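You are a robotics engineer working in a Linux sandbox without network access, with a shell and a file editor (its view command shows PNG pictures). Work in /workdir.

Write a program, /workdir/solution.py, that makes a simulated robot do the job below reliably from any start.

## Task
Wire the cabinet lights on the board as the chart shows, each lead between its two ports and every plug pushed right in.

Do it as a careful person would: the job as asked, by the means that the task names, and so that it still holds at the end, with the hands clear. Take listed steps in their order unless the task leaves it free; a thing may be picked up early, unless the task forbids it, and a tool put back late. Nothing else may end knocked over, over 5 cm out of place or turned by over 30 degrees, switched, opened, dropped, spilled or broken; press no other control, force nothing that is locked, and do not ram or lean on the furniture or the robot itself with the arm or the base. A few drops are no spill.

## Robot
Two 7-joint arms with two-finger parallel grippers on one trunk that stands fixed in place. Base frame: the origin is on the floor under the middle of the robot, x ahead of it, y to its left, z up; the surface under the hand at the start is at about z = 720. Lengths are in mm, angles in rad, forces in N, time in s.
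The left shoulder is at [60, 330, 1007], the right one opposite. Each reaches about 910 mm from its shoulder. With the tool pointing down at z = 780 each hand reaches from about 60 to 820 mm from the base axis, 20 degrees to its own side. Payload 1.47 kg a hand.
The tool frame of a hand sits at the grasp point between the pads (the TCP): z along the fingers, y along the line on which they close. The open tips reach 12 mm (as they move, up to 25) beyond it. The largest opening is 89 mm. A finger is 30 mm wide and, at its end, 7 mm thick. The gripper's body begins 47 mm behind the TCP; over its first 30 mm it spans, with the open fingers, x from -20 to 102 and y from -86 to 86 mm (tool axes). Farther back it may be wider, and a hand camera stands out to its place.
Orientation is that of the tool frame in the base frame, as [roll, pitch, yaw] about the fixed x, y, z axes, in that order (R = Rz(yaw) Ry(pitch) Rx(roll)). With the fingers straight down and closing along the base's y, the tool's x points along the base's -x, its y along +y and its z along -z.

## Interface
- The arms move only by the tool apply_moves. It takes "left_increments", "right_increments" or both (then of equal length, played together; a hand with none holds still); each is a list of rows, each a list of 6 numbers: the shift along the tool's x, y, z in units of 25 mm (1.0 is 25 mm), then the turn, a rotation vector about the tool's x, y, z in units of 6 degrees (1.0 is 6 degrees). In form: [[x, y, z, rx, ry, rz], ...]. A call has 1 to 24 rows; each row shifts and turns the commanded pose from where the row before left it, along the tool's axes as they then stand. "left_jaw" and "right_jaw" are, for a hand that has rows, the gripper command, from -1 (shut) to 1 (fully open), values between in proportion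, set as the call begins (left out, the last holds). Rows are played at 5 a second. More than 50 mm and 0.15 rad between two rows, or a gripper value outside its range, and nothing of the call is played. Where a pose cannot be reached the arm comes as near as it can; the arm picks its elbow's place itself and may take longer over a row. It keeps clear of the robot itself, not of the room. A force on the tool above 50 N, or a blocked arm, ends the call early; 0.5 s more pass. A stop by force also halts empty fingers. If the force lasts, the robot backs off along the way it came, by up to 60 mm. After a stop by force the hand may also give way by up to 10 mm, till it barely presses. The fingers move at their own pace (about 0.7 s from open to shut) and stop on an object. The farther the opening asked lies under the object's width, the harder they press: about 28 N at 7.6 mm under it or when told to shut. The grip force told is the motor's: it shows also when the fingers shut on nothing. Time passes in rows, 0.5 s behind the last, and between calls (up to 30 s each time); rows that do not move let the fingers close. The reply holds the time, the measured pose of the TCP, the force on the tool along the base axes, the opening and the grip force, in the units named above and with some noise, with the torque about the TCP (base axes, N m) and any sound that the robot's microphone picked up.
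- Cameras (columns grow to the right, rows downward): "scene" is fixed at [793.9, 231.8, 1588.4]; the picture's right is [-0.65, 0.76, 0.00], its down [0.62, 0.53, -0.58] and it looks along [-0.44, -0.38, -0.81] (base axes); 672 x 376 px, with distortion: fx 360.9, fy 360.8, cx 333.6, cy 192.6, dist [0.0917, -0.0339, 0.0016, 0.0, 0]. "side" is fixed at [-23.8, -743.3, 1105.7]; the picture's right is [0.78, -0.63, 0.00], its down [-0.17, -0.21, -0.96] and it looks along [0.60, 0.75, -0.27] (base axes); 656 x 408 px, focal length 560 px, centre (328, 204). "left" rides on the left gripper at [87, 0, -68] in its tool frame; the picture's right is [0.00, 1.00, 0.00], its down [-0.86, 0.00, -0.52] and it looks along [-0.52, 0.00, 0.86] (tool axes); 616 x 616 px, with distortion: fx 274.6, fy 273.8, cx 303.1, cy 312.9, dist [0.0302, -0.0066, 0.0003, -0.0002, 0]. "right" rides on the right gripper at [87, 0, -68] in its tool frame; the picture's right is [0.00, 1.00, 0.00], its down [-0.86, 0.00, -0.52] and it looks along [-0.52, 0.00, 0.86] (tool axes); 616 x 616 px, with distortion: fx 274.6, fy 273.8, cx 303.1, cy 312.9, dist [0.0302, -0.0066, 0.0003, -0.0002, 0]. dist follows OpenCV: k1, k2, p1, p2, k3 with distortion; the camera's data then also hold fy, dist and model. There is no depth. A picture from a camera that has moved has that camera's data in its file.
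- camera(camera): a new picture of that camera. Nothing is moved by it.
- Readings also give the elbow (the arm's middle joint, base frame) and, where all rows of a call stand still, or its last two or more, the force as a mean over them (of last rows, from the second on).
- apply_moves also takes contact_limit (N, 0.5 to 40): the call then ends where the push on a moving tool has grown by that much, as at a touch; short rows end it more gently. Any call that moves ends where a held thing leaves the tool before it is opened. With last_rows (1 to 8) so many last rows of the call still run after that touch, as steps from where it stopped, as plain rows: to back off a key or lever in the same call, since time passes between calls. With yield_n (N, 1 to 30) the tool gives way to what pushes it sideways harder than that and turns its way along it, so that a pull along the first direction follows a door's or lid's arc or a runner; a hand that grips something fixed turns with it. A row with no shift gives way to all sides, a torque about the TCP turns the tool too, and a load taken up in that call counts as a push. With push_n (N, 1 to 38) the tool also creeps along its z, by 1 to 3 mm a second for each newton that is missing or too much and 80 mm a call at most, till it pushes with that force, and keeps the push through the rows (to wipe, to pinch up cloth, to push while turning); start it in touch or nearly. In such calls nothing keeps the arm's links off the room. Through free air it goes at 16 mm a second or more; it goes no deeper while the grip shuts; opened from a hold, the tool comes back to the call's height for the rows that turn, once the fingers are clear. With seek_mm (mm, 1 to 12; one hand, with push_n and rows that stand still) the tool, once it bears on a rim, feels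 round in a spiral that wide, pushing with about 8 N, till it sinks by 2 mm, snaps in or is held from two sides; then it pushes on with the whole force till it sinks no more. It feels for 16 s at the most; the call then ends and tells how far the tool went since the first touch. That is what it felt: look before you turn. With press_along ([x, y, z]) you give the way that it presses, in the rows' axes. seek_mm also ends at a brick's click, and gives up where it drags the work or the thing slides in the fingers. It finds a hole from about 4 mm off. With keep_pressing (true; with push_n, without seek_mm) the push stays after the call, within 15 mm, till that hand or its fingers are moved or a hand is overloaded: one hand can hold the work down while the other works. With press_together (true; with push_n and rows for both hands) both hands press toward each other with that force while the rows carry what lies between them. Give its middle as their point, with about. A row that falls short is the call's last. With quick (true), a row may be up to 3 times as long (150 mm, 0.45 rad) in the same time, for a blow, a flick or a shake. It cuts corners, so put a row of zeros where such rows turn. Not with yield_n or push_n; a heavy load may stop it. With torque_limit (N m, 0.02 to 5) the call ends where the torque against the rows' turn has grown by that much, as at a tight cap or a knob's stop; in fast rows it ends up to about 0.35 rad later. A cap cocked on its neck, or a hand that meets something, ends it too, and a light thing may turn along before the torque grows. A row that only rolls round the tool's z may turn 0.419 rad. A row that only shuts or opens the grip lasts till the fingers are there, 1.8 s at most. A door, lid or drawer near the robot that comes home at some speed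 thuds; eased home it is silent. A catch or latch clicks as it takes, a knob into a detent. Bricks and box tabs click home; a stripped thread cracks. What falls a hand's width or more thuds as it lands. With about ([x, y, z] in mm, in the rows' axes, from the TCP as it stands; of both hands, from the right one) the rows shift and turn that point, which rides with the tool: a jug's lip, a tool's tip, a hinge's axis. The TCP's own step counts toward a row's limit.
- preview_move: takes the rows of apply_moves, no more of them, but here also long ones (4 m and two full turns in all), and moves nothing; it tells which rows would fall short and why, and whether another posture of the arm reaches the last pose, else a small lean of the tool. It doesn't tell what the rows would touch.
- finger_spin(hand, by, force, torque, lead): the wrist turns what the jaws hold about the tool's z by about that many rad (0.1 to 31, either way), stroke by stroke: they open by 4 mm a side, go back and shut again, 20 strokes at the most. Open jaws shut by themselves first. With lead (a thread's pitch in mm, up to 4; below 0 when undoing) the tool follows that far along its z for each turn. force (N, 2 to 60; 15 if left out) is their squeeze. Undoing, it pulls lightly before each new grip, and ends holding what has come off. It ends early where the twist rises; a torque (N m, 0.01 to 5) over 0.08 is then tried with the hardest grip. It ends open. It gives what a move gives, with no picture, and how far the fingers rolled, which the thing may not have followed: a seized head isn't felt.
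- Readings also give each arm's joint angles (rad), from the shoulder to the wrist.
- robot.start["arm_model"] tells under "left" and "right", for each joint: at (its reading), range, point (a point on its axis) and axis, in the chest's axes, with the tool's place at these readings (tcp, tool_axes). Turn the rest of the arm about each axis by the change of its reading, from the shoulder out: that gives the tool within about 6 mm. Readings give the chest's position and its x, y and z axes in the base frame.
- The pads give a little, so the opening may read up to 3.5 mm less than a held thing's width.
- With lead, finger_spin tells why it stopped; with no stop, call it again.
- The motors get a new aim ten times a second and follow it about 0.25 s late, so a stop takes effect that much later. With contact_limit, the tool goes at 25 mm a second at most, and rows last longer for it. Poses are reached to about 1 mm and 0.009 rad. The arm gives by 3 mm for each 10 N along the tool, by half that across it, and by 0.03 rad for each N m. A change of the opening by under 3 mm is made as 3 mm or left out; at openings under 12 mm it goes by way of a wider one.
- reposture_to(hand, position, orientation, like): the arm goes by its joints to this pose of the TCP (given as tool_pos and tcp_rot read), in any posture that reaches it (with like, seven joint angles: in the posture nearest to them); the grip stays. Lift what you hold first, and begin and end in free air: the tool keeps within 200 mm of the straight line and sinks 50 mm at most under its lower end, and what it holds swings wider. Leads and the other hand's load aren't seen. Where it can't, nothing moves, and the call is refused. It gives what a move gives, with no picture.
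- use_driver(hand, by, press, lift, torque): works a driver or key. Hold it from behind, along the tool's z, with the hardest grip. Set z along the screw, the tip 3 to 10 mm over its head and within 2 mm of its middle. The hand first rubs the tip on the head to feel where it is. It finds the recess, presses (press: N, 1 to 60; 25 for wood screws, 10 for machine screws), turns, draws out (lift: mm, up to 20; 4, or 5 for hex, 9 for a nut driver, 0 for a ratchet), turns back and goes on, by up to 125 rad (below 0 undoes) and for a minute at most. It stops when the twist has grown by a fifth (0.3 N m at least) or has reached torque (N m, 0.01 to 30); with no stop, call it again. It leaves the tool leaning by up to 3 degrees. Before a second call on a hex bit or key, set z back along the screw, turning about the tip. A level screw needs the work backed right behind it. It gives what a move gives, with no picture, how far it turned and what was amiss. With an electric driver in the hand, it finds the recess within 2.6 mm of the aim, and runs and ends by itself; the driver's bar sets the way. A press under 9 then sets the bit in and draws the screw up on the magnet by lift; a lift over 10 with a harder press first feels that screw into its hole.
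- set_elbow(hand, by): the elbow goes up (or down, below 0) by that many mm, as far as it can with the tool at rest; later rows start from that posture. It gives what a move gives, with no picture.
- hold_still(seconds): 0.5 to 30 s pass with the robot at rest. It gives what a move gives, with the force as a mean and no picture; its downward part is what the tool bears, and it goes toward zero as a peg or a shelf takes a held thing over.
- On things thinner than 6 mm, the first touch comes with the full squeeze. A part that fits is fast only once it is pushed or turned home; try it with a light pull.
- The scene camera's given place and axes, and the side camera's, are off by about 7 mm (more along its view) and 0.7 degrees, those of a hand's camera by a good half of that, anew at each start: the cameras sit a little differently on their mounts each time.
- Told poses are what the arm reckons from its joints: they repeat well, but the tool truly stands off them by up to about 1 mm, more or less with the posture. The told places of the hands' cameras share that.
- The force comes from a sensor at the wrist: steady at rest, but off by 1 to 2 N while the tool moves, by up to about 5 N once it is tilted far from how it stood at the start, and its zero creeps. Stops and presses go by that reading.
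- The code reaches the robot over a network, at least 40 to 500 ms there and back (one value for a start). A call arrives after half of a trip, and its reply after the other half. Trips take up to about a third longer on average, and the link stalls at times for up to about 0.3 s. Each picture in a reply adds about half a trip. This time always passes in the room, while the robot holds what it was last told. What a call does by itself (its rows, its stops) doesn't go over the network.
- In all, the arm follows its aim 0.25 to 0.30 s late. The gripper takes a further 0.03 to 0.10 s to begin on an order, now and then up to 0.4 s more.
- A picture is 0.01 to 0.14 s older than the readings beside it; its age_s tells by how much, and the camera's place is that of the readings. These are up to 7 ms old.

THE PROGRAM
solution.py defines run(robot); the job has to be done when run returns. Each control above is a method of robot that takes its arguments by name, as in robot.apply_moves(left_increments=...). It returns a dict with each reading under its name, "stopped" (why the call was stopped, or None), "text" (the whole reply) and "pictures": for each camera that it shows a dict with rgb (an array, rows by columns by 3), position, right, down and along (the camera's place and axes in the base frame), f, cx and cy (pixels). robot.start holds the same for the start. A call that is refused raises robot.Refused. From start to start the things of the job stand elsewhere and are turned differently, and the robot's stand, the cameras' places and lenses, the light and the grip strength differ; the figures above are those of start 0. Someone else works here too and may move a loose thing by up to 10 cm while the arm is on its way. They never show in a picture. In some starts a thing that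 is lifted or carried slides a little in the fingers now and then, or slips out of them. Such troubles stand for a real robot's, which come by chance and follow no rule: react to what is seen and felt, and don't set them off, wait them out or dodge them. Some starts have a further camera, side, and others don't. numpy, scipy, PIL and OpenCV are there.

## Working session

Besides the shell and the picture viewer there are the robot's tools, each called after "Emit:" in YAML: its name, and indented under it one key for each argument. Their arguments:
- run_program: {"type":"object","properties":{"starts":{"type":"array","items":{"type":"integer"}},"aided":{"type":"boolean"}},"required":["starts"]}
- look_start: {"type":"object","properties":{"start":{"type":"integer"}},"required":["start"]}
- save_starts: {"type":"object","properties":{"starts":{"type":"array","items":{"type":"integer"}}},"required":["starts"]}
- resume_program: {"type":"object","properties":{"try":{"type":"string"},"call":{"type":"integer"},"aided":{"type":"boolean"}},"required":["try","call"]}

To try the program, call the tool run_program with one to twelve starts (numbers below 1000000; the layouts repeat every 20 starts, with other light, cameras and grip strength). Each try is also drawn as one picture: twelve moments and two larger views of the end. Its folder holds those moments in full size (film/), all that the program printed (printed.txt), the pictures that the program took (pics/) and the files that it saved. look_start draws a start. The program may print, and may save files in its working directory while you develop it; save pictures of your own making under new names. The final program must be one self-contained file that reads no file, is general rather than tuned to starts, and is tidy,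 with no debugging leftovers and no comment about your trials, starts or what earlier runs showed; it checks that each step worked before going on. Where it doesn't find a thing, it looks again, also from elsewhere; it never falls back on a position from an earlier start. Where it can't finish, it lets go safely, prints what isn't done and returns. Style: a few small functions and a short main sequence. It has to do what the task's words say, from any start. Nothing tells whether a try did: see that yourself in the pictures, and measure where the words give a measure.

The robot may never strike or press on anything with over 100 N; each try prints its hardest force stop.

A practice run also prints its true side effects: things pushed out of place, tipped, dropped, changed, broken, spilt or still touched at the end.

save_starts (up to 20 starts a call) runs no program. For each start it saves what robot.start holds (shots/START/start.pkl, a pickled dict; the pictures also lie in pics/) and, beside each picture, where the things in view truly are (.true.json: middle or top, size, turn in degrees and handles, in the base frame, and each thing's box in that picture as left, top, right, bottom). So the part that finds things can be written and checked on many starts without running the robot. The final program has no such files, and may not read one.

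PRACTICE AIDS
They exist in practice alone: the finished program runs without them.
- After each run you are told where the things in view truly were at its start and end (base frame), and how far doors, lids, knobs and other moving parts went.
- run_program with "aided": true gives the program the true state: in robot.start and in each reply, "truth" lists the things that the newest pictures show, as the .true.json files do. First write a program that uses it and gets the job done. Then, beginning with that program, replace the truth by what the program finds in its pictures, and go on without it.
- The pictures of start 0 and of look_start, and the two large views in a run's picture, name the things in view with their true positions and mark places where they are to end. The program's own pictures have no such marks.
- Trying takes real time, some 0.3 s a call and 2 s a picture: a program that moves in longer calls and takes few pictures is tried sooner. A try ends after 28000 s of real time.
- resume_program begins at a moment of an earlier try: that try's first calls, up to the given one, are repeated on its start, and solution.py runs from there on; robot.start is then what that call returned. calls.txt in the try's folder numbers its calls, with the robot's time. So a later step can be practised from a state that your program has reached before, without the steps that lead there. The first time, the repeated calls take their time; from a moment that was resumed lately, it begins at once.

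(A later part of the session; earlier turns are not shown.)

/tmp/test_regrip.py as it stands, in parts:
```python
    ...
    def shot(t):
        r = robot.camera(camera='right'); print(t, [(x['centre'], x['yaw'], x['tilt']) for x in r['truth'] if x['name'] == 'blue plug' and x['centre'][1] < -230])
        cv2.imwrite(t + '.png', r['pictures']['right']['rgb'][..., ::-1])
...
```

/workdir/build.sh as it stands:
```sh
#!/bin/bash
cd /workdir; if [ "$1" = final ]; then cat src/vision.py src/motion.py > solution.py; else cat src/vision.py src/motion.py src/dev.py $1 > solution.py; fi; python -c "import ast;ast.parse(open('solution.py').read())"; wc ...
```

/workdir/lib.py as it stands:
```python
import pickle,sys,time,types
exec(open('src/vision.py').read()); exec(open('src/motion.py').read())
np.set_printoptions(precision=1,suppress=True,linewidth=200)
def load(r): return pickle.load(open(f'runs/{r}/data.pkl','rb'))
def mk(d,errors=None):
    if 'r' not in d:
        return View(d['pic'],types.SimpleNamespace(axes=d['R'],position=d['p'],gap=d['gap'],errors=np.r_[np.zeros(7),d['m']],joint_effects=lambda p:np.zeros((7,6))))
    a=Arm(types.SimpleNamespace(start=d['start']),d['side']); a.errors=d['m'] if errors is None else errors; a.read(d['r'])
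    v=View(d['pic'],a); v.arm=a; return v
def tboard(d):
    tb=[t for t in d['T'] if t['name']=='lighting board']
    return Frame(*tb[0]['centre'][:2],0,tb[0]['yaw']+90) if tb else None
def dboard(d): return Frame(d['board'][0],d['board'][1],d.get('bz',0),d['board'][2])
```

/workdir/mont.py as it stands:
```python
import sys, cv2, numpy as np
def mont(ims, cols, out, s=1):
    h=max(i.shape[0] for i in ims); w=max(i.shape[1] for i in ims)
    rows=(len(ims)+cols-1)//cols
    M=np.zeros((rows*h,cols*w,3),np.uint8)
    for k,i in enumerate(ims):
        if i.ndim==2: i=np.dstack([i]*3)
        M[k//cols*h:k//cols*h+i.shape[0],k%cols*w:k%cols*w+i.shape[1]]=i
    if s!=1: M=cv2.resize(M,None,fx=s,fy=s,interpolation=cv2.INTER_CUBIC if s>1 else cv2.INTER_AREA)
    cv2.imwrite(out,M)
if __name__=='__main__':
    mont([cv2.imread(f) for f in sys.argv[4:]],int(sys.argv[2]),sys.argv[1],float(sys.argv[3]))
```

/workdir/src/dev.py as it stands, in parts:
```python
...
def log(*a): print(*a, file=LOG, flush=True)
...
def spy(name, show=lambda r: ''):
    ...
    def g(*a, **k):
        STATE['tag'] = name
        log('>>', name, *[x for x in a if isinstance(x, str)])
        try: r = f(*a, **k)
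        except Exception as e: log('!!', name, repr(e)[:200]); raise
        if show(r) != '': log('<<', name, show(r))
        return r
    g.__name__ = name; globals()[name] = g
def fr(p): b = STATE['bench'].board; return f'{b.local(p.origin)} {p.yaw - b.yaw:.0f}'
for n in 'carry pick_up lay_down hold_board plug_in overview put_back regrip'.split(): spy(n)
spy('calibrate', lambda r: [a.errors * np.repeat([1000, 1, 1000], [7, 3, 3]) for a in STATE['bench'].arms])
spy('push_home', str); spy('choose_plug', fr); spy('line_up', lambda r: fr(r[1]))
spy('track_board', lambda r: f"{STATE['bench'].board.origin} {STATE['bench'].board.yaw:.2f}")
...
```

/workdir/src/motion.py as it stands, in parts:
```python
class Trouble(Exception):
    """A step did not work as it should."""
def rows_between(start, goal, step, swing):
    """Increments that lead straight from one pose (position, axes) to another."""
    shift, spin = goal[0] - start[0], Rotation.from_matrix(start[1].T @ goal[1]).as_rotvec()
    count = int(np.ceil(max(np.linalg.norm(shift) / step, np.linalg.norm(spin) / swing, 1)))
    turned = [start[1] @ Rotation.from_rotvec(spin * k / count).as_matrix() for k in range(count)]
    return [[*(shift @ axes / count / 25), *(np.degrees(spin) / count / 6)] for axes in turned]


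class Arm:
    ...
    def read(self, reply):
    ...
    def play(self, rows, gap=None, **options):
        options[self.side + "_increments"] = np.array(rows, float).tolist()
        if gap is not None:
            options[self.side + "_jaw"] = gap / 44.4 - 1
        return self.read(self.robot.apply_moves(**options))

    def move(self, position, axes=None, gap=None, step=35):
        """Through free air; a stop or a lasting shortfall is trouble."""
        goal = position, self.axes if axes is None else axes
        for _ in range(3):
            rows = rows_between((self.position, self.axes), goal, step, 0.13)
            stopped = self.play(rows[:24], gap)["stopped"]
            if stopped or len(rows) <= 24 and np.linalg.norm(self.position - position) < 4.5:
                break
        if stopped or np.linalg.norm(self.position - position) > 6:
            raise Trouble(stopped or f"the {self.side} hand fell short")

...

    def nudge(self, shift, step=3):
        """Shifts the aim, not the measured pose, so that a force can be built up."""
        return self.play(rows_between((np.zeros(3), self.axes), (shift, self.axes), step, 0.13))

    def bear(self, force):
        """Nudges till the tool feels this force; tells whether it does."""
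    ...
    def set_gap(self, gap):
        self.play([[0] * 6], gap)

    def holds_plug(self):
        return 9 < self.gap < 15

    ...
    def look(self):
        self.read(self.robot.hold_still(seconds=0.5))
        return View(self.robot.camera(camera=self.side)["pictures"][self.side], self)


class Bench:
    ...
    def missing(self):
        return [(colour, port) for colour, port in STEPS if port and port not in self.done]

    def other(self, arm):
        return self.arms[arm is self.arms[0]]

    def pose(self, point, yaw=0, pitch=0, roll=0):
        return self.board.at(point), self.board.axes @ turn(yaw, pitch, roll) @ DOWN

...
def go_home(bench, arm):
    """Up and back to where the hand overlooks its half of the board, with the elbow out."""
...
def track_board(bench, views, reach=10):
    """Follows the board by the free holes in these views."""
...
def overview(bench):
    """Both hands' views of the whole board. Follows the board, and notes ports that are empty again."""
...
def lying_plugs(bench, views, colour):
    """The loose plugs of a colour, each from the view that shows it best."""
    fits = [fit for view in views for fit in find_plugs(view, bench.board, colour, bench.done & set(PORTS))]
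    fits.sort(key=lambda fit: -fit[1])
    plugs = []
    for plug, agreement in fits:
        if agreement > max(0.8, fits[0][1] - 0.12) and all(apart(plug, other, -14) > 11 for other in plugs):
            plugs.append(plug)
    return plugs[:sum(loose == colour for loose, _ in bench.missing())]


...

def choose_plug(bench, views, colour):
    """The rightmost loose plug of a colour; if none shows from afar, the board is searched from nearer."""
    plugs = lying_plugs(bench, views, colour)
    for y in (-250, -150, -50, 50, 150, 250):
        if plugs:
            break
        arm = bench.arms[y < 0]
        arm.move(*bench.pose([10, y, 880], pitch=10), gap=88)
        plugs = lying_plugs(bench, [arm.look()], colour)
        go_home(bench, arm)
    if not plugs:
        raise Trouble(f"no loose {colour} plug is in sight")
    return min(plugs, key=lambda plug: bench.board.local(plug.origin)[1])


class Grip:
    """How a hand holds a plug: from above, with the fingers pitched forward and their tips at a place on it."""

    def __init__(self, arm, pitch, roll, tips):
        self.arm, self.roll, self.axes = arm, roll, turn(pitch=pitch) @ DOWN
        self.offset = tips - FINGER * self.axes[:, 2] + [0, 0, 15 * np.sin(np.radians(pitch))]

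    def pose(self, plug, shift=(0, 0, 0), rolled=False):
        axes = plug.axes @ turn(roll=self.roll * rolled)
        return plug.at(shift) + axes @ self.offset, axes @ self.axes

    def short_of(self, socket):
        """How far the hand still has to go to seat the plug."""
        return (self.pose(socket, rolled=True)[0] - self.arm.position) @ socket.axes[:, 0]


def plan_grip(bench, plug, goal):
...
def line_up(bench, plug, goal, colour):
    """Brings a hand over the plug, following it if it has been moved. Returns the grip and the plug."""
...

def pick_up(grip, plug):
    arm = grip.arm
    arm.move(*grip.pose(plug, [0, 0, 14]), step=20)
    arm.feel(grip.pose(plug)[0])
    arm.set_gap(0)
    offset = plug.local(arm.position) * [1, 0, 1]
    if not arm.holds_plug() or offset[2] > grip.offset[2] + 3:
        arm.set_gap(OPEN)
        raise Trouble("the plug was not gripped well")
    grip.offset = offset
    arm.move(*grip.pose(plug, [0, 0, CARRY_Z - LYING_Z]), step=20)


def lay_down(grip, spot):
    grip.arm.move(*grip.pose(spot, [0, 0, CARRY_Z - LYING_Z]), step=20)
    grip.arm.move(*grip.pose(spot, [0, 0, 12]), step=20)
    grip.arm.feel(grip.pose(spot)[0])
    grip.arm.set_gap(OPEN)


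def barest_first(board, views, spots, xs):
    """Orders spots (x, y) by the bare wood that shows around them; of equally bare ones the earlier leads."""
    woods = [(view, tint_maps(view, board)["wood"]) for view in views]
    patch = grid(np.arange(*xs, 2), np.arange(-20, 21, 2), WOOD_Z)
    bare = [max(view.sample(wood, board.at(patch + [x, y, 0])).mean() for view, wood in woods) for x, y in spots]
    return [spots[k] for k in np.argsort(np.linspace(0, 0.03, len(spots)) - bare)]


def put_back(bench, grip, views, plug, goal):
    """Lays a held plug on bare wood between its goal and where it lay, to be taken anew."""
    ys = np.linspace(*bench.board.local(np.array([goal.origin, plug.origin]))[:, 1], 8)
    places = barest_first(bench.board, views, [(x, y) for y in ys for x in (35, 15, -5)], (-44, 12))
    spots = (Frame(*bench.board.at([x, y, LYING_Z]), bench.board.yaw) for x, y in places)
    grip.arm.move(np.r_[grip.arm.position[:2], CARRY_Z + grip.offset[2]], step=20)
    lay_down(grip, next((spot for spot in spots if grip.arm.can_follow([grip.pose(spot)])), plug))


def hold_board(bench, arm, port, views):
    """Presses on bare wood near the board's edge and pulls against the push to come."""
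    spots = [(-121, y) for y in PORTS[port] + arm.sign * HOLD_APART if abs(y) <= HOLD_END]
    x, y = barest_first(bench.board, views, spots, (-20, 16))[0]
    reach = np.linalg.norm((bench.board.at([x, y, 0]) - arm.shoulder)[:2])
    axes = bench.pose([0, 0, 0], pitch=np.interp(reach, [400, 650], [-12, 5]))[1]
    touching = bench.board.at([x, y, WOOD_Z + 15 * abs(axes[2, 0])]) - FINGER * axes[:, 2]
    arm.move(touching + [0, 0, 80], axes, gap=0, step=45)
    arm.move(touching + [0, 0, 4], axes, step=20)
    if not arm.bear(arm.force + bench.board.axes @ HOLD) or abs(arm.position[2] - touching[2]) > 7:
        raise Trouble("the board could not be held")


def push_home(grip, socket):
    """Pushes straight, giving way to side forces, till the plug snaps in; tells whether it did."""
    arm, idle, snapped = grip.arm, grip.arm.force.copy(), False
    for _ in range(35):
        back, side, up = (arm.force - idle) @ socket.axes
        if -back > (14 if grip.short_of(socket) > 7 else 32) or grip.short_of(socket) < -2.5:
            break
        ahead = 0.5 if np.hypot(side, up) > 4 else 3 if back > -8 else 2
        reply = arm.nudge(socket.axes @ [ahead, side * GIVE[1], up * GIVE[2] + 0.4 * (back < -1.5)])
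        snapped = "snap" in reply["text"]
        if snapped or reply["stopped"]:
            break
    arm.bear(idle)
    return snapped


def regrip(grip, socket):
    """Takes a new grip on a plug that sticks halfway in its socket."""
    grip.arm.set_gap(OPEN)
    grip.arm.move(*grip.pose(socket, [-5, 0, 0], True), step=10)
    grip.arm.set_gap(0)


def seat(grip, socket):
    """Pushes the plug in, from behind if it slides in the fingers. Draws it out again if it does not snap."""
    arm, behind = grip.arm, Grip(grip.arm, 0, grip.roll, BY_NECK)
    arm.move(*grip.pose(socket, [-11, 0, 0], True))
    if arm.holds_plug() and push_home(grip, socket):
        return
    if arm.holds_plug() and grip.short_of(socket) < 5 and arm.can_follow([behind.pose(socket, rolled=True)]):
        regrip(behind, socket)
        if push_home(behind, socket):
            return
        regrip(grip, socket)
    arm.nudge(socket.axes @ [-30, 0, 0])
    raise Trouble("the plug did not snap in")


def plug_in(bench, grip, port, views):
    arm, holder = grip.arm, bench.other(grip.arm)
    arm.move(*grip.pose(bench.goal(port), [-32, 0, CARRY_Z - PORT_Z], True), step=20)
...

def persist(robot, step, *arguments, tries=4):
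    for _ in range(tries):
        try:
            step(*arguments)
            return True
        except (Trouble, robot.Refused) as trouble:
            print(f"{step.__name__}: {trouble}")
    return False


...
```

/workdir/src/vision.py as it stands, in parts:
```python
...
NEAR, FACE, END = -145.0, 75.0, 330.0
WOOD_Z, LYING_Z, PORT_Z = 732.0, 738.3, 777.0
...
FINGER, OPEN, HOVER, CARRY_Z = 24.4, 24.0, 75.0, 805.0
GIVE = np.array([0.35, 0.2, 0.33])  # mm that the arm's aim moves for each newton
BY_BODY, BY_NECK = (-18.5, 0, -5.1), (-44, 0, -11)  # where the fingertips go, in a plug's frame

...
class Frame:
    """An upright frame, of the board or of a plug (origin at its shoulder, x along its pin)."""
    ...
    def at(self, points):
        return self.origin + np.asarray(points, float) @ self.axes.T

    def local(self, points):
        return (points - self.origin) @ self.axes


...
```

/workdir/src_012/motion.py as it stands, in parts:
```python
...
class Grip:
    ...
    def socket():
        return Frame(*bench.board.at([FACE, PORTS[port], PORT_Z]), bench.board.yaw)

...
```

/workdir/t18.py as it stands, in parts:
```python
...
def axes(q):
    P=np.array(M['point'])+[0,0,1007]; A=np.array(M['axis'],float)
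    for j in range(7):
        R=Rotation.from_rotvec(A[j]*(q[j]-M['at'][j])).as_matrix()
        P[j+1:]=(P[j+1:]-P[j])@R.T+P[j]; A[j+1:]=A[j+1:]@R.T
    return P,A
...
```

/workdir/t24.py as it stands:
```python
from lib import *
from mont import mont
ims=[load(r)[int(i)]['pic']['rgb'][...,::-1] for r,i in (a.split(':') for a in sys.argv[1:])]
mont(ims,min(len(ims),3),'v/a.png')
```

```bash
cd /workdir && cp -r src src_017 && python - <<'E'
s=open('src/motion.py').read(); v=open('src/vision.py').read()
def sub(a,b):
    global s
    assert s.count(a)==1,a
    s=s.replace(a,b)
a=s.index('    def move(self'); b=s.index('    def nudge(')
s=s[:a]+'''    def move(self, position, axes=None, gap=None, step=35, **options):
        """Through free air; a stop or a lasting shortfall is trouble."""
        goal = position, self.axes if axes is None else axes
        for _ in range(3):
            rows = rows_between((self.position, self.axes), goal, step, 0.13)
            stopped = self.play(rows[:24], gap, **options)["stopped"]
            off = np.linalg.norm(self.position - position)
            if stopped or len(rows) <= 24 and off < 4.5 or np.linalg.norm(self.force) > 20:
                break
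        if stopped or off > 6:
            raise Trouble(stopped or f"the {self.side} hand fell short")

    def creep(self, position, axes=None):
        """Slowly, close to things; a touch is trouble."""
        self.move(position, axes, step=4, contact_limit=10)

    def feel(self, position):
        """Slowly, till the place is reached or something is touched; tells whether it is reached."""
        self.play(rows_between((self.position, self.axes), (position, self.axes), 4, 0.13), contact_limit=5)
        return self.position[2] < position[2] + 3

'''+s[b:]
a=s.index('def pick_up'); b=s.index('def barest_first')
s=s[:a]+'''def pick_up(grip, plug):
    """Grips a plug, with the fingers closer if they land on something beside it, and lifts it."""
    arm = grip.arm
    arm.creep(*grip.pose(plug, [0, 0, 14]))
    if not arm.feel(grip.pose(plug)[0]):
        arm.set_gap(16)
        arm.feel(grip.pose(plug)[0])
    arm.set_gap(0)
    offset = plug.local(arm.position) * [1, 0, 1]
    if not arm.holds_plug() or offset[2] > grip.offset[2] + 3:
        arm.set_gap(OPEN)
        raise Trouble("the plug was not gripped well")
    grip.offset = offset
    arm.move(*grip.pose(plug, [0, 0, CARRY_Z - LYING_Z]), step=20)


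def drag_clear(board, arm, plug):
    """Draws a plug that cannot be taken where it lies away from the ports, by its cord."""
    grip = Grip(arm, 15, 0, BY_CORD)
    arm.creep(arm.position + [0, 0, max(0, CARRY_Z + 20 - arm.position[2])])
    arm.creep(*grip.pose(plug, [-20, 0, HOVER]))
    arm.creep(*grip.pose(plug, [-4, 0, 14]))
    arm.feel(grip.pose(plug)[0])
    arm.set_gap(0)
    arm.creep(arm.position + board.axes @ [np.clip(-board.local(plug.origin)[0], -45, 45), 0, 4])


def lay_down(grip, spot):
    grip.arm.move(*grip.pose(spot, [0, 0, CARRY_Z - LYING_Z]), step=20)
    grip.arm.creep(*grip.pose(spot, [0, 0, 14]))
    grip.arm.feel(grip.pose(spot)[0])
    grip.arm.set_gap(OPEN)


'''+s[b:]
sub("for x in (35, 15, -5)]","for x in (15, -5, 35)]")
sub("    grip.arm.move(np.r_[grip.arm.position[:2], CARRY_Z + grip.offset[2]], step=20)\n","    grip.arm.creep(np.r_[grip.arm.position[:2], CARRY_Z + grip.offset[2]])\n")
sub('''    arm.move(touching + [0, 0, 80], axes, gap=0, step=45)
    arm.move(touching + [0, 0, 4], axes, step=20)
''','''    arm.move(touching + [0, 0, 80], axes, gap=0, step=45)
    arm.creep(touching + [0, 0, 4], axes)
''')
a=s.index('def push_home'); b=s.index('def persist')
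s=s[:a]+'''def push_home(grip, socket):
    """Pushes straight, giving way to side forces, till the plug snaps in; else draws it out again."""
    arm = grip.arm
    arm.creep(*grip.pose(socket, [-11, 0, 0], True))
    idle, snapped = arm.force.copy(), False
    for _ in range(35):
        back, side, up = (arm.force - idle) @ socket.axes
        short = (grip.pose(socket, rolled=True)[0] - arm.position) @ socket.axes[:, 0]
        if -back > (14 if short > 7 else 32) or short < -3 or not arm.holds_plug():
            break
        ahead = 0.5 if np.hypot(side, up) > 4 else 3 if back > -8 else 2
        reply = arm.nudge(socket.axes @ [ahead, side * GIVE[1], up * GIVE[2] + 0.4 * (back < -1.5)])
        snapped = "snap" in reply["text"]
        if snapped or reply["stopped"]:
            break
    arm.bear(idle)
    if not snapped:
        arm.nudge(socket.axes @ [-30, 0, 0])
        raise Trouble("the plug did not snap in")


def plug_in(bench, grip, port, views):
    arm, holder = grip.arm, bench.other(grip.arm)
    arm.move(*grip.pose(bench.goal(port), [-32, 0, CARRY_Z - PORT_Z], True), step=20)
    arm.creep(*grip.pose(bench.goal(port), [-20, 0, 0], True))
    try:
        hold_board(bench, holder, port, views)
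        track_board(bench, [arm.look()])
        push_home(grip, bench.goal(port))
        arm.set_gap(OPEN)
    finally:
        holder.nudge(bench.board.axes @ [14, 0, 24])


def carry(bench, colour, port):
    """Takes the next loose plug of a colour to its port, or aside if the port is None."""
    views = overview(bench)
    grip, plug = line_up(bench, choose_plug(bench, views, colour), bench.goal(port), colour)
    lifted = False
    try:
        if bench.board.local(plug.at([[-4, -40, 0], [-4, 40, 0]]))[:, 0].max() > FACE:
            raise Trouble("the plug lies too close to the ports")
        pick_up(grip, plug)
        lifted = True
        if port is None:
            lay_down(grip, bench.goal(port))
        else:
            plug_in(bench, grip, port, views)
        bench.done.add(port)
    except Trouble:
        if grip.arm.holds_plug():
            put_back(bench, grip, views, plug, bench.goal(port))
        elif not lifted:
            drag_clear(bench.board, grip.arm, plug)
        raise
    finally:
        if grip.arm.gap < OPEN - 3:
            grip.arm.set_gap(OPEN)


'''+s[b:]
sub('''
    def short_of(self, socket):
        """How far the hand still has to go to seat the plug."""
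        return (self.pose(socket, rolled=True)[0] - self.arm.position) @ socket.axes[:, 0]
''','')
a=s.index('def choose_plug'); b=s.index('class Grip')
s=s[:a]+'''def choose_plug(bench, views, colour):
    """The rightmost loose plug of a colour; if not all of them show from afar, the board is searched from nearer."""
    plugs = lying_plugs(bench, views, colour)
    for y in (-50, 50, -150, 150, -250, 250):
        if len(plugs) == bench.loose(colour):
            break
        arm = bench.arms[y < 0]
        arm.move(*bench.pose([10, y, 880], pitch=10), gap=88)
        views = [*views, arm.look()]
        plugs = lying_plugs(bench, views, colour)
        go_home(bench, arm)
    if not plugs:
        raise Trouble(f"no loose {colour} plug is in sight")
    return min(plugs, key=lambda plug: bench.board.local(plug.origin)[1])


'''+s[b:]
sub("    return plugs[:sum(loose == colour for loose, _ in bench.missing())]","    return plugs[:bench.loose(colour)]")
sub('''    def other(self, arm):''','''    def loose(self, colour):
        return sum(other == colour for other, _ in self.missing())

    def other(self, arm):''')
v=v.replace("BY_BODY, BY_NECK = (-18.5, 0, -5.1), (-44, 0, -11)","BY_BODY, BY_CORD = (-18.5, 0, -5.1), (-44, 0, -6)")
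open('src/motion.py','w').write(s); open('src/vision.py','w').write(v)
d=open('src/dev.py').read()
d=d.replace("put_back regrip'","put_back drag_clear'").replace("spy('push_home', str)","spy('push_home', lambda r: 'True')").replace("except Exception as e: log('!!', name, repr(e)[:200]); raise","except Exception as e:\n            if name == 'push_home': log('<< push_home False')\n            log('!!', name, repr(e)[:200]); raise")
open('src/dev.py','w').write(d)
E
cat > src/faults.py <<'E'

# ---- injected faults ----
FAULTS = {'LIGHT C': ['over'], 'LIGHT B': ['drop-12'], 'LIGHT A': ['drop-60'], 'SPLITTER 3': ['drop-20'], 'SPLITTER 2': ['drop-12'], 'SPLITTER 1': ['miss'],
          'SPLITTER IN': ['over'], 'DIMMER OUT': ['drop-12'], 'DIMMER IN': ['miss'], 'DRIVER OUT': ['drop-25']}
_plug_in, _push_home = plug_in, push_home
def plug_in(bench, grip, port, views):
    f = STATE['fault'] = FAULTS[port].pop(0) if FAULTS.get(port) else ''
    log('FAULT', f)
    if f.startswith('drop'):
        grip.arm.move(*grip.pose(bench.goal(port), [min(-32, int(f[4:])), 0, CARRY_Z - PORT_Z], True), step=20)
        if f != 'drop-60': grip.arm.creep(*grip.pose(bench.goal(port), [int(f[4:]), 0, 0], True))
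        grip.arm.set_gap(OPEN); raise Trouble('dropped')
    _plug_in(bench, grip, port, views)
def push_home(grip, socket):
    _push_home(grip, Frame(*socket.at([0, 5.5, 0]), socket.yaw) if STATE['fault'] == 'miss' else socket)
    if STATE['fault'] == 'over':
        arm, p0, f0, out = grip.arm, grip.arm.position.copy(), grip.arm.force.copy(), []
        for _ in range(16):
            back, side, up = (arm.force - f0) @ socket.axes
            went = (arm.position - p0) @ socket.axes[:, 0]; out.append(f'{-back:.0f}:{went:.1f}')
            if back < -32 or went > 4: break
            arm.nudge(socket.axes @ [2, side * GIVE[1], up * GIVE[2] + 0.4])
        arm.bear(f0); log('OVER', *out, 'left', round((arm.position - p0) @ socket.axes[:, 0], 1))
E
./build.sh src/faults.py
```

```text
727 solution.py
```

Emit:
run_program:
  starts: [131,200,210,221]
  aided: true

```text
start 131: the program ran to its end; ended at 1436 s after 1110 calls; force stops 0; side effects: none; picture: runs/018_start131/film.png
truly, at the start (base frame, mm): red lead middle [597.0, 363.0, 735.0]; red plug middle [669.0, 398.0, 738.0], turned -89.0 degrees; red plug middle [670.0, 328.0, 738.0], turned -89.0 degrees; yellow lead middle [598.0, 253.0, 735.0]; yellow plug middle [670.0, 288.0, 738.0], turned -89.0 degrees; yellow plug middle [671.0, 218.0, 738.0], turned -89.0 degrees; blue lead middle [570.0, -138.0, 735.0]; blue plug middle [675.0, -62.0, 738.0], turned -89.0 degrees; blue plug middle [677.0, -212.0, 738.0], turned -89.0 degrees; green lead middle [584.0, 22.0, 735.0]; green plug middle [673.0, 68.0, 738.0], turned -89.0 degrees; green plug middle [674.0, -22.0, 738.0], turned -89.0 degrees; black lead middle [600.0, 142.0, 735.0]; black plug middle [672.0,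 178.0, 738.0], turned -89.0 degrees; black plug middle [673.0, 108.0, 738.0], turned -89.0 degrees; lighting board middle [646.0, 93.0, 767.0], turned -89.0 degrees
truly, at the end (base frame, mm): red lead middle [632.0, 286.0, 769.0]; red plug middle [704.0, 319.0, 777.0], turned -89.0 degrees; red plug middle [704.0, 254.0, 777.0], turned -89.0 degrees; yellow lead middle [633.0, 171.0, 769.0]; yellow plug middle [704.0, 204.0, 777.0], turned -90.0 degrees; yellow plug middle [706.0, 141.0, 777.0], turned -89.0 degrees; blue lead middle [630.0, -47.0, 763.0]; blue plug middle [706.0, 102.0, 777.0], turned -88.0 degrees; blue plug middle [710.0, -190.0, 777.0], turned -91.0 degrees; green lead middle [630.0, -28.0, 760.0]; green plug middle [707.0, 64.0, 777.0], turned -88.0 degrees; green plug middle [708.0, -118.0, 777.0], turned -91.0 degrees; black lead middle [636.0, -17.0, 750.0]; black plug middle [702.0, 41.0, 741.0], turned -76.0 degrees; black plug middle [708.0, -46.0, 777.0], turned -89.0 degrees; lighting board middle [645.0, 93.0, 767.0], turned -89.0 degrees
calibrate: the right hand fell short
carry: dropped
carry: dropped
carry: dropped
carry: the plug did not snap in
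carry: no loose black plug is in sight
carry: no loose black plug is in sight
carry: dropped
carry: the plug lies too close to the ports
carry: the plug did not snap in
carry: dropped
carry: the plug did not snap in
carry: dropped
carry: the black plug is no longer where it was
carry: the black plug is no longer where it was
carry: the black plug is no longer where it was
carry: the black plug is no longer where it was
Not done: black in SPLITTER 3

start 200: the program ran to its end; ended at 1347 s after 861 calls; force stops 0; side effects: none; picture: runs/018_start200/film.png
truly, at the start (base frame, mm): red lead middle [420.0, 201.0, 735.0]; red plug middle [492.0, 237.0, 738.0], turned -89.0 degrees; red plug middle [493.0, 167.0, 738.0], turned -89.0 degrees; yellow lead middle [422.0, 91.0, 735.0]; yellow plug middle [494.0, 127.0, 738.0], turned -89.0 degrees; yellow plug middle [495.0, 57.0, 738.0], turned -89.0 degrees; blue lead middle [396.0, -300.0, 735.0]; blue plug middle [501.0, -223.0, 738.0], turned -89.0 degrees; blue plug middle [503.0, -373.0, 738.0], turned -89.0 degrees; green lead middle [410.0, -140.0, 735.0]; green plug middle [498.0, -93.0, 738.0], turned -89.0 degrees; green plug middle [500.0, -183.0, 738.0], turned -89.0 degrees; black lead middle [424.0, -19.0, 735.0]; black plug middle [496.0, 17.0, 738.0], turned -89.0 degrees; black plug middle [497.0, -53.0, 738.0], turned -89.0 degrees; lighting board middle [470.0, -69.0, 767.0], turned -89.0 degrees
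truly, at the end (base frame, mm): red lead middle [439.0, 135.0, 769.0]; red plug middle [513.0, 163.0, 777.0], turned -94.0 degrees; red plug middle [510.0, 98.0, 777.0], turned -93.0 degrees; yellow lead middle [433.0, 21.0, 769.0]; yellow plug middle [507.0, 48.0, 777.0], turned -94.0 degrees; yellow plug middle [503.0, -15.0, 777.0], turned -93.0 degrees; blue lead middle [413.0, -185.0, 770.0]; blue plug middle [500.0, -53.0, 777.0], turned -93.0 degrees; blue plug middle [482.0, -344.0, 777.0], turned -96.0 degrees; green lead middle [389.0, -203.0, 746.0]; green plug middle [449.0, -97.0, 738.0], turned -61.0 degrees; green plug middle [486.0, -273.0, 777.0], turned -94.0 degrees; black lead middle [423.0, -164.0, 755.0]; black plug middle [492.0, -108.0, 738.0], turned -69.0 degrees; black plug middle [491.0, -201.0, 777.0], turned -94.0 degrees; lighting board middle [439.0, -58.0, 767.0], turned -94.0 degrees
carry: dropped
carry: dropped
carry: dropped
carry: dropped
carry: stopped in row 14 (left hand): the force on the tool changed by as much as was asked; the commanded pose now lies on the row's line, as far along as the tool got
carry: stopped in row 14 (left hand): the force on the tool changed by as much as was asked; the commanded pose now lies on the row's line, as far along as the tool got
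carry: stopped in row 14 (left hand): the force on the tool changed by as much as was asked; the commanded pose now lies on the row's line, as far along as the tool got
carry: the plug did not snap in
carry: dropped
carry: the plug did not snap in
carry: dropped
carry: stopped in row 14 (left hand): the force on the tool changed by as much as was asked; the commanded pose now lies on the row's line, as far along as the tool got
carry: the plug lies too close to the ports
carry: stopped in row 15 (left hand): the force on the tool changed by as much as was asked; the commanded pose now lies on the row's line, as far along as the tool got
carry: the plug lies too close to the ports
SPLITTER 3 is empty again
Not done: black in SPLITTER 3, green in SPLITTER 2

start 210: the program ran to its end; ended at 1055 s after 851 calls; force stops 0; side effects: none; picture: runs/018_start210/film.png
truly, at the start (base frame, mm): red lead middle [407.0, 162.0, 735.0]; red plug middle [482.0, 193.0, 738.0], turned -94.0 degrees; red plug middle [477.0, 123.0, 738.0], turned -93.0 degrees; yellow lead middle [400.0, 53.0, 735.0]; yellow plug middle [475.0, 83.0, 738.0], turned -94.0 degrees; yellow plug middle [470.0, 13.0, 738.0], turned -93.0 degrees; blue lead middle [343.0, -335.0, 735.0]; blue plug middle [453.0, -267.0, 738.0], turned -94.0 degrees; blue plug middle [444.0, -416.0, 738.0], turned -94.0 degrees; green lead middle [369.0, -176.0, 735.0]; green plug middle [461.0, -137.0, 738.0], turned -94.0 degrees; green plug middle [456.0, -227.0, 738.0], turned -94.0 degrees; black lead middle [394.0, -57.0, 735.0]; black plug middle [468.0, -27.0, 738.0], turned -94.0 degrees; black plug middle [464.0, -97.0, 738.0], turned -93.0 degrees; lighting board middle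 [436.0, -110.0, 767.0], turned -94.0 degrees
truly, at the end (base frame, mm): red lead middle [428.0, 85.0, 768.0]; red plug middle [502.0, 111.0, 777.0], turned -95.0 degrees; red plug middle [497.0, 46.0, 777.0], turned -95.0 degrees; yellow lead middle [418.0, -29.0, 768.0]; yellow plug middle [493.0, -4.0, 777.0], turned -96.0 degrees; yellow plug middle [487.0, -66.0, 777.0], turned -95.0 degrees; blue lead middle [392.0, -236.0, 765.0]; blue plug middle [483.0, -105.0, 776.0], turned -94.0 degrees; blue plug middle [459.0, -395.0, 777.0], turned -98.0 degrees; green lead middle [364.0, -254.0, 747.0]; green plug middle [415.0, -141.0, 738.0], turned -59.0 degrees; green plug middle [465.0, -324.0, 777.0], turned -95.0 degrees; black lead middle [383.0, -219.0, 755.0]; black plug middle [430.0, -157.0, 738.0], turned -81.0 degrees; black plug middle [471.0, -253.0, 777.0], turned -95.0 degrees; lighting board middle [422.0, -108.0, 767.0], turned -95.0 degrees
carry: dropped
carry: dropped
carry: dropped
carry: dropped
carry: stopped in row 13 (right hand): the force on the tool changed by as much as was asked; the commanded pose now lies on the row's line, as far along as the tool got
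carry: stopped in row 13 (right hand): the force on the tool changed by as much as was asked; the commanded pose now lies on the row's line, as far along as the tool got
carry: stopped in row 13 (right hand): the force on the tool changed by as much as was asked; the commanded pose now lies on the row's line, as far along as the tool got
carry: the plug did not snap in
carry: dropped
carry: the plug did not snap in
carry: dropped
carry: stopped in row 13 (right hand): the force on the tool changed by as much as was asked; the commanded pose now lies on the row's line, as far along as the tool got
carry: stopped in row 16 (right hand): the force on the tool changed by as much as was asked; the commanded pose now lies on the row's line, as far along as the tool got
carry: the plug lies too close to the ports
SPLITTER 3 is empty again
carry: the plug was not gripped well
Not done: black in SPLITTER 3, green in SPLITTER 2

start 221: the program ran to its end; ended at 14 s after 16 calls; force stops 0; side effects: none; picture: runs/018_start221/film.png
truly, at the start (base frame, mm): red lead middle [604.0, 192.0, 735.0]; red plug middle [678.0, 223.0, 738.0], turned -93.0 degrees; red plug middle [674.0, 153.0, 738.0], turned -93.0 degrees; yellow lead middle [597.0, 82.0, 735.0]; yellow plug middle [672.0, 113.0, 738.0], turned -93.0 degrees; yellow plug middle [668.0, 43.0, 738.0], turned -93.0 degrees; blue lead middle [542.0, -305.0, 735.0]; blue plug middle [652.0, -237.0, 738.0], turned -93.0 degrees; blue plug middle [643.0, -386.0, 738.0], turned -93.0 degrees; green lead middle [567.0, -146.0, 735.0]; green plug middle [659.0, -107.0, 738.0], turned -93.0 degrees; green plug middle [654.0, -197.0, 738.0], turned -93.0 degrees; black lead middle [591.0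, -28.0, 735.0]; black plug middle [665.0, 3.0, 738.0], turned -93.0 degrees; black plug middle [661.0, -67.0, 738.0], turned -93.0 degrees
truly, at the end (base frame, mm): red lead middle [604.0, 192.0, 735.0]; red plug middle [678.0, 223.0, 738.0], turned -93.0 degrees; red plug middle [674.0, 153.0, 738.0], turned -93.0 degrees; yellow lead middle [597.0, 82.0, 735.0]; yellow plug middle [672.0, 113.0, 738.0], turned -93.0 degrees; yellow plug middle [668.0, 43.0, 738.0], turned -93.0 degrees; blue lead middle [542.0, -305.0, 735.0]; blue plug middle [652.0, -237.0, 738.0], turned -93.0 degrees; blue plug middle [643.0, -386.0, 738.0], turned -93.0 degrees; green lead middle [567.0, -146.0, 735.0]; green plug middle [659.0, -107.0, 738.0], turned -93.0 degrees; green plug middle [654.0, -197.0, 738.0], turned -93.0 degrees; black lead middle [591.0, -28.0, 735.0]; black plug middle [665.0, 3.0, 738.0], turned -93.0 degrees; black plug middle [661.0, -67.0, 738.0], turned -93.0 degrees
calibrate: the board is not in sight
calibrate: the board is not in sight
calibrate: the board is not in sight
calibrate: the board is not in sight
Not done: blue in LIGHT C, green in LIGHT B, black in LIGHT A, black in SPLITTER 3, green in SPLITTER 2, blue in SPLITTER 1, yellow in SPLITTER IN, yellow in DIMMER OUT, red in DIMMER IN, red in DRIVER OUT
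```

```bash
cd /workdir && grep -h OVER runs/018_*/log.txt; python t24.py 018_start221:0 018_start221:1; f(){ sed -E 's/  +/ /g; s/\[ /[/g' | cut -c1-190; }; grep -B5 -m1 "^!! calibrate" runs/018_start131/log.txt | f; for r in 200 210; do python summ.py runs/018_start$r | sed -E 's/stopped in row ([0-9]+) \((left|right) hand\): the force on the tool /[\1]/g; s/ Trouble//g; s/; the c?}/}/g; s/changed by as much as was asked/touch/g; s/; the comm[^)]*//g' | grep "SPLITTER [23]"| cut -c1-200; done
```

```text
OVER -0:0.0 3:0.1 8:0.2 14:0.4 18:0.7 22:0.9 25:1.7 26:2.8 28:4.6 left 3.6
OVER -0:0.0 5:-0.0 9:0.2 14:0.3 16:0.4 20:0.5 24:0.7 26:1.2 26:1.6 29:3.0 33:3.1 left 2.2
OVER -0:0.0 3:-0.0 9:0.1 11:0.2 16:0.4 18:0.5 23:0.8 23:1.4 26:2.2 27:4.0 left 3.3
OVER -0:0.0 2:0.1 6:0.1 10:0.2 12:0.3 16:0.4 18:0.5 21:0.5 22:0.7 25:1.1 26:2.4 28:3.6 31:3.7 34:3.8 left 3.1
OVER -0:0.0 3:0.0 7:0.1 12:0.6 14:0.7 17:0.9 20:1.1 24:1.9 25:2.9 26:4.2 left 3.6
OVER -0:0.0 3:-0.0 5:0.1 8:0.1 11:0.2 15:0.3 18:0.4 21:0.6 23:1.1 24:1.3 24:3.5 26:3.8 26:6.2 left 5.4
#117 shot 29 r board [642. 90. 0.] 0 [([646.0, 93.0], 1.0)] red(27,308,738;1,90) red(28,238,738;1,90) yel(28,198,738;1,90) yel(29,128,738;1,90) blu(33,-152,738;1,90) blu(35,-302,738;1,90) gr
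#118 preview r ['every row is in reach']
#119 112s app r [33.3 -40. 841.7] F [-0.6 0.2 -0.7] g 24.0 [0.5 1.4 1.2 0.2 -1.3 1.6 -1.6] [291 -144 1032] right hand out of reach, approached as far as the arm can: row 7 (row 7: the arm is
#120 113s app r [32.8 -38.1 841.8] F [-0.1 0.2 0.1] g 24.0 [0.5 1.4 1.2 0.3 -1.3 1.6 -1.6] [295 -148 1035] right hand out of reach, approached as far as the arm can: row 1 (row 1: the arm is
#121 114s app r [32.1 -36. 841.4] F [-0.1 -0.1 0. ] g 24.0 [0.5 1.4 1.1 0.2 -1.3 1.6 -1.6] [290 -143 1030] right hand out of reach, approached as far as the arm can: row 1 (row 1: the arm is
!! calibrate Trouble('the right hand fell short')
black SPLITTER 3: L7/0 at [-1.3 14.3] 59
black SPLITTER 3: R7/0 at [59.2 -60.1] 13 push ok Fx-13 Fy3 Fz-4
green SPLITTER 2: L7/0 at [41.3 -21.9] 34
green SPLITTER 2: L7/0 at [65.2 -25.9] 34 {#413 [14]touch} !! drag_clear("[14]touch; t
green SPLITTER 2: L7/0 at [65.2 -25.9] 33 {#426 [14]touch} !! drag_clear("[14]touch; t
green SPLITTER 2: L7/0 at [65.1 -26.] 33 {#439 [14]touch} !! drag_clear("[14]touch; t
green SPLITTER 2: L7/0 at [65. -26.2] 33 {#802 [14]touch} !! drag_clear("[14]touch; t
green SPLITTER 2: L7/0 at [64.8 -26.3] 33 {#817 [5]touch}
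green SPLITTER 2: L7/0 at [66.1 -26.4] 36 {#838 [15]touch} !! drag_clear("[15]touch; t
green SPLITTER 2: L7/0 at [66.2 -26.2] 36 {#851 heard: pop} {#852 [4]touch}
black SPLITTER 3: L7/0 at [-0.7 16.4] 61
black SPLITTER 3: R7/0 at [55.3 -63.8] 13 push ok Fx-12 Fy-2 Fz3
green SPLITTER 2: R7/0 at [40.8 -22.3] 33
green SPLITTER 2: R7/0 at [65.5 -25.7] 34 {#408 [13]touch; the} !! drag_clear("[13]touch; 
green SPLITTER 2: R7/0 at [65.3 -25.8] 34 {#421 [13]touch; the} !! drag_clear("[13]touch; 
green SPLITTER 2: R7/0 at [65.3 -25.6] 34 {#434 [13]touch; the} !! drag_clear("[13]touch; 
green SPLITTER 2: R7/0 at [64.9 -26.] 33 {#791 [13]touch; the} !! drag_clear("[13]touch; 
green SPLITTER 2: R7/0 at [65.1 -26.1] 33 {#804 [16]touch; the} !! drag_clear("[16]touch; 
green SPLITTER 2: R7/0 at [65. -26.2] 33 {#818 heard: pop} {#819 [3]touch}
green SPLITTER 2: R7/0 at [16.6 -25.1] 36 {#834 [3]touch} {#836 [2]touch} !! pick_up('the plug was not gripped well') {#842 [4]touch}
```

View /workdir/v/a.png

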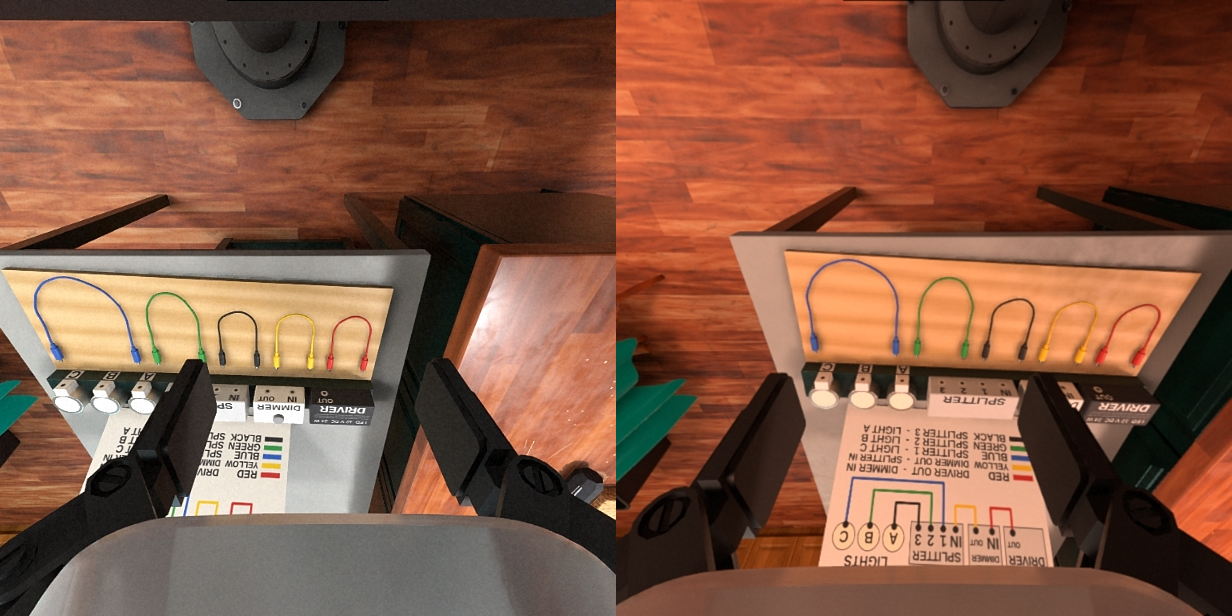

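```bash
cd /workdir && python - <<'E'
import re
for r in ('200','210'):
    last=None; step=''; seen=[]
    for l in open(f'runs/018_start{r}/log.txt'):
        if l.startswith('>> ') and l.split()[1] in('carry','drag_clear','put_back','hold_board','push_home','pick_up'): seen.append(l[3:].strip())
        m=re.search(r'^(#\d+) shot.*?\[\(\[(.*?)\], (.*?)\)\]',l)
        if m:
            p=[float(x) for x in m.group(2).split(',')]
            if last and max(abs(p[0]-last[0]),abs(p[1]-last[1]))>2: print(r,m.group(1),last,p,seen)
            last=p; seen=[]
E
python summ.py runs/018_start131 | grep "SPLITTER [23]" | cut -c1-170 | head -7; grep -A400 -m1 "^>> carry black SPLITTER 3" runs/018_start131/log.txt | grep -E "shot|put_back|FAULT|push_home" | sed -E 's/ board .*(bla\([^)]*\)) (bla\([^)]*\)).*/ \1 \2/; s/ board .*(bla\([^)]*\)).*/ \1/; s/ board .*//' | head -20; ls shots | wc -l
```

```text
200 #825 [471.0, -69.0] [439.0, -58.0] ['drag_clear', 'carry green SPLITTER 2']
210 #826 [435.0, -110.0] [422.0, -108.0] ['drag_clear', 'carry green SPLITTER 2']
black SPLITTER 3: L7/-12 at [-1.1 8.] 57
black SPLITTER 3: L7/-12 L7/-12 at [55. -67.7] 10 {#493 stopped in row 10 (left hand): the held thing left the tool; the commanded pose is now the} push FAIL Fx-19 Fy4 Fz
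black SPLITTER 3: !! choose_plug Trouble('no loose black plug is in sight')
black SPLITTER 3: !! choose_plug Trouble('no loose black plug is in sight')
green SPLITTER 2: L7/0 at [41. -22.4] 34
green SPLITTER 2: L7/0 at [70.5 -28.2] 30 {#584 stopped in row 4 (left hand): the force on the tool changed by as much as was asked; the c}
green SPLITTER 2: L7/0 at [25.9 -34.3] 28 push ok Fx-11 Fy-4 Fz-4
#441 shot 83 l bla(-10,-4,738;57,90) bla(60,-141,777;0,91)
#443 shot 84 r bla(-10,-4,738;57,90) bla(60,-141,777;0,91)
#447 shot 85 l bla(-10,-4,738;57,90) bla(60,-141,777;0,91)
FAULT drop-20
#458 shot 86 l bla(47,-68,738;8,90) bla(61,-141,777;0,91)
#460 shot 87 r bla(47,-68,738;8,90) bla(61,-141,777;0,91)
#464 shot 88 l bla(47,-68,738;8,90) bla(61,-141,777;0,91)
#468 shot 89 l bla(47,-68,738;8,90) bla(61,-141,777;0,91)
FAULT 
#484 shot 90 l bla(47,-67,776;0,90) bla(61,-141,777;0,91)
>> push_home
<< push_home False
!! push_home Trouble('the plug did not snap in')
#501 shot 91 l bla(56,-68,775;-4,95) bla(61,-141,777;0,91)
#503 shot 92 r bla(56,-68,775;-4,95) bla(61,-141,777;0,91)
#506 shot 93 r bla(56,-68,775;-4,95) bla(61,-141,777;0,91)
#510 shot 94 l bla(56,-68,775;-4,95) bla(61,-141,777;0,91)
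#514 shot 95 r bla(56,-68,775;-4,95) bla(61,-141,777;0,91)
#518 shot 96 l bla(56,-68,775;-4,95) bla(61,-141,777;0,91)
#522 shot 97 r bla(56,-68,775;-4,95) bla(61,-141,777;0,91)
20
```

Emit:
save_starts:
  starts: [300,301,302,303,304,305,306,307,308,309,310,311,312,313,314,315,316,317,318,319]

```text
shots/300: start.pkl, pics/000_scene.true.json, pics/000_right.true.json, pics/000_left.true.json, pics/000_side.true.json
shots/301: start.pkl, pics/000_scene.true.json, pics/000_right.true.json, pics/000_left.true.json, pics/000_side.true.json
shots/302: start.pkl, pics/000_scene.true.json, pics/000_right.true.json, pics/000_left.true.json, pics/000_side.true.json
shots/303: start.pkl, pics/000_scene.true.json, pics/000_right.true.json, pics/000_left.true.json, pics/000_side.true.json
shots/304: start.pkl, pics/000_scene.true.json, pics/000_right.true.json, pics/000_left.true.json, pics/000_side.true.json
shots/305: start.pkl, pics/000_scene.true.json, pics/000_right.true.json, pics/000_left.true.json, pics/000_side.true.json
shots/306: start.pkl, pics/000_scene.true.json, pics/000_right.true.json, pics/000_left.true.json, pics/000_side.true.json
shots/307: start.pkl, pics/000_scene.true.json, pics/000_right.true.json, pics/000_left.true.json, pics/000_side.true.json
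shots/308: start.pkl, pics/000_scene.true.json, pics/000_right.true.json, pics/000_left.true.json, pics/000_side.true.json
shots/309: start.pkl, pics/000_scene.true.json, pics/000_right.true.json, pics/000_left.true.json, pics/000_side.true.json
shots/310: start.pkl, pics/000_scene.true.json, pics/000_right.true.json, pics/000_left.true.json, pics/000_side.true.json
shots/311: start.pkl, pics/000_scene.true.json, pics/000_right.true.json, pics/000_left.true.json, pics/000_side.true.json
shots/312: start.pkl, pics/000_scene.true.json, pics/000_right.true.json, pics/000_left.true.json, pics/000_side.true.json
shots/313: start.pkl, pics/000_scene.true.json, pics/000_right.true.json, pics/000_left.true.json, pics/000_side.true.json
shots/314: start.pkl, pics/000_scene.true.json, pics/000_right.true.json, pics/000_left.true.json, pics/000_side.true.json
shots/315: start.pkl, pics/000_scene.true.json, pics/000_right.true.json, pics/000_left.true.json, pics/000_side.true.json
shots/316: start.pkl, pics/000_scene.true.json, pics/000_right.true.json, pics/000_left.true.json, pics/000_side.true.json
shots/317: start.pkl, pics/000_scene.true.json, pics/000_right.true.json, pics/000_left.true.json, pics/000_side.true.json
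shots/318: start.pkl, pics/000_scene.true.json, pics/000_right.true.json, pics/000_left.true.json, pics/000_side.true.json
shots/319: start.pkl, pics/000_scene.true.json, pics/000_right.true.json, pics/000_left.true.json, pics/000_side.true.json
```

```bash
cd /workdir && grep -E "^#4(6[89]|7[0-5]|8[4-9]|9[0-9]) " runs/018_start131/log.txt | sed -E 's/  +/ /g; s/\[ /[/g; s/g ([0-9.]+) \[[^]]*\] \[[^]]*\]/g \1/; s/board .*//' | cut -c1-110;  grep -E "^#8(1[5-9]|2[0-2]) " runs/018_start200/log.txt | sed -E 's/  +/ /g; s/\[ /[/g; s/g ([0-9.]+) \[[^]]*\] \[[^]]*\]/g \1/; s/board .*//' | cut -c1-110
```

```text
#468 shot 89 l 
#469 539s app l [33.9 -72.8 773.3] F [-0.2 -0.3 0. ] g 24.0
#470 541s app l [33.8 -72. 759.2] F [-0.2 -0.3 0.2] g 24.0
#471 542s app l [33.8 -71.9 759.3] F [-0.5 0.1 0.3] g 12.4
#472 543s app l [34.1 -71.7 825.5] F [-0.6 -0.4 -0.9] g 12.4
#473 545s app l [20.9 -64.3 825.9] F [-0.1 -0.4 -0.5] g 12.4
#474 547s app l [33.7 -62.2 796.6] F [-0.1 -0.3 -0.3] g 12.4
#475 549s app r [-120.2 -207. 837.4] F [1.5 -0.9 -0.8] g 0.0
#484 shot 90 l 
#485 562s app l [40.5 -63. 797.9] F [-4.5 0.7 0.6] g 12.0
#486 563s app l [41.6 -62.9 797.8] F [-8.4 2.2 1.7] g 12.0
#487 564s app l [42.8 -62.8 798.2] F [-12.5 2.9 3.1] g 12.0
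#488 566s app l [43.6 -62.8 798.5] F [-16.5 4. 3.4] g 12.0
#489 566s app l [43.7 -62.8 798.6] F [-15.3 3.3 1. ] g 12.0
#490 567s app l [44.6 -62.8 798.5] F [-19.1 4. 2.1] g 12.0
#491 568s app l [44.5 -62.7 798.3] F [-4.7 -2.4 -4.1] g 12.0
#492 569s app l [44.4 -62.7 798.2] F [-6.6 -1.6 -1.3] g 12.0
#493 572s app l [19. -61. 799.6] F [-0.1 -0.6 -0.2] g 0.0 stopped in row 10 (left hand): the held thing left t
#494 575s app r [-109.2 -207.2 781.1] F [0.7 -0.4 -0.1] g 0.0
#495 577s app l [19. -61. 799.7] F [-0.5 -0.3 -0.2] g 24.0
#496 578s app l [18.8 -60.8 880.7] F [-0.4 -0.5 -0.1] g 24.0
#497 580s rep l [-39.8 229.6 950.6] F [0. -0.8 0.2] g 24.0
#498 582s app r [-109.6 -207.2 880.5] F [1. -0.1 -0.5] g 0.0
#499 583s rep r [-39.7 -230. 950.6] F [0.6 0.3 0.4] g 0.0
#815 1265s app l [20.9 -59.6 779.9] F [0.4 -3.1 9.2] g 25.5
#816 1266s app l [20.6 -57.9 777.3] F [1.6 -4.3 12.4] g 25.5
#817 1268s app l [19.4 -56.9 762.6] F [-1.1 -1.5 4.4] g 25.2 stopped in row 5 (left hand): the force on the to
#818 1270s app l [19.3 -56.9 764.9] F [-3.1 -0.1 8.6] g 0.0
#819 1273s app l [-25.6 -55.2 763.8] F [1.6 -0.9 0.5] g 0.0
#820 1274s app l [-24.5 -57.1 768.6] F [1.1 -0.8 0.7] g 0.0
#821 1276s app l [-24.7 -57.5 768.6] F [1.5 -1.8 0.5] g 23.5
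#822 1278s app l [-22.7 -54.3 877.3] F [8.3 -0.1 -8.5] g 23.2
```

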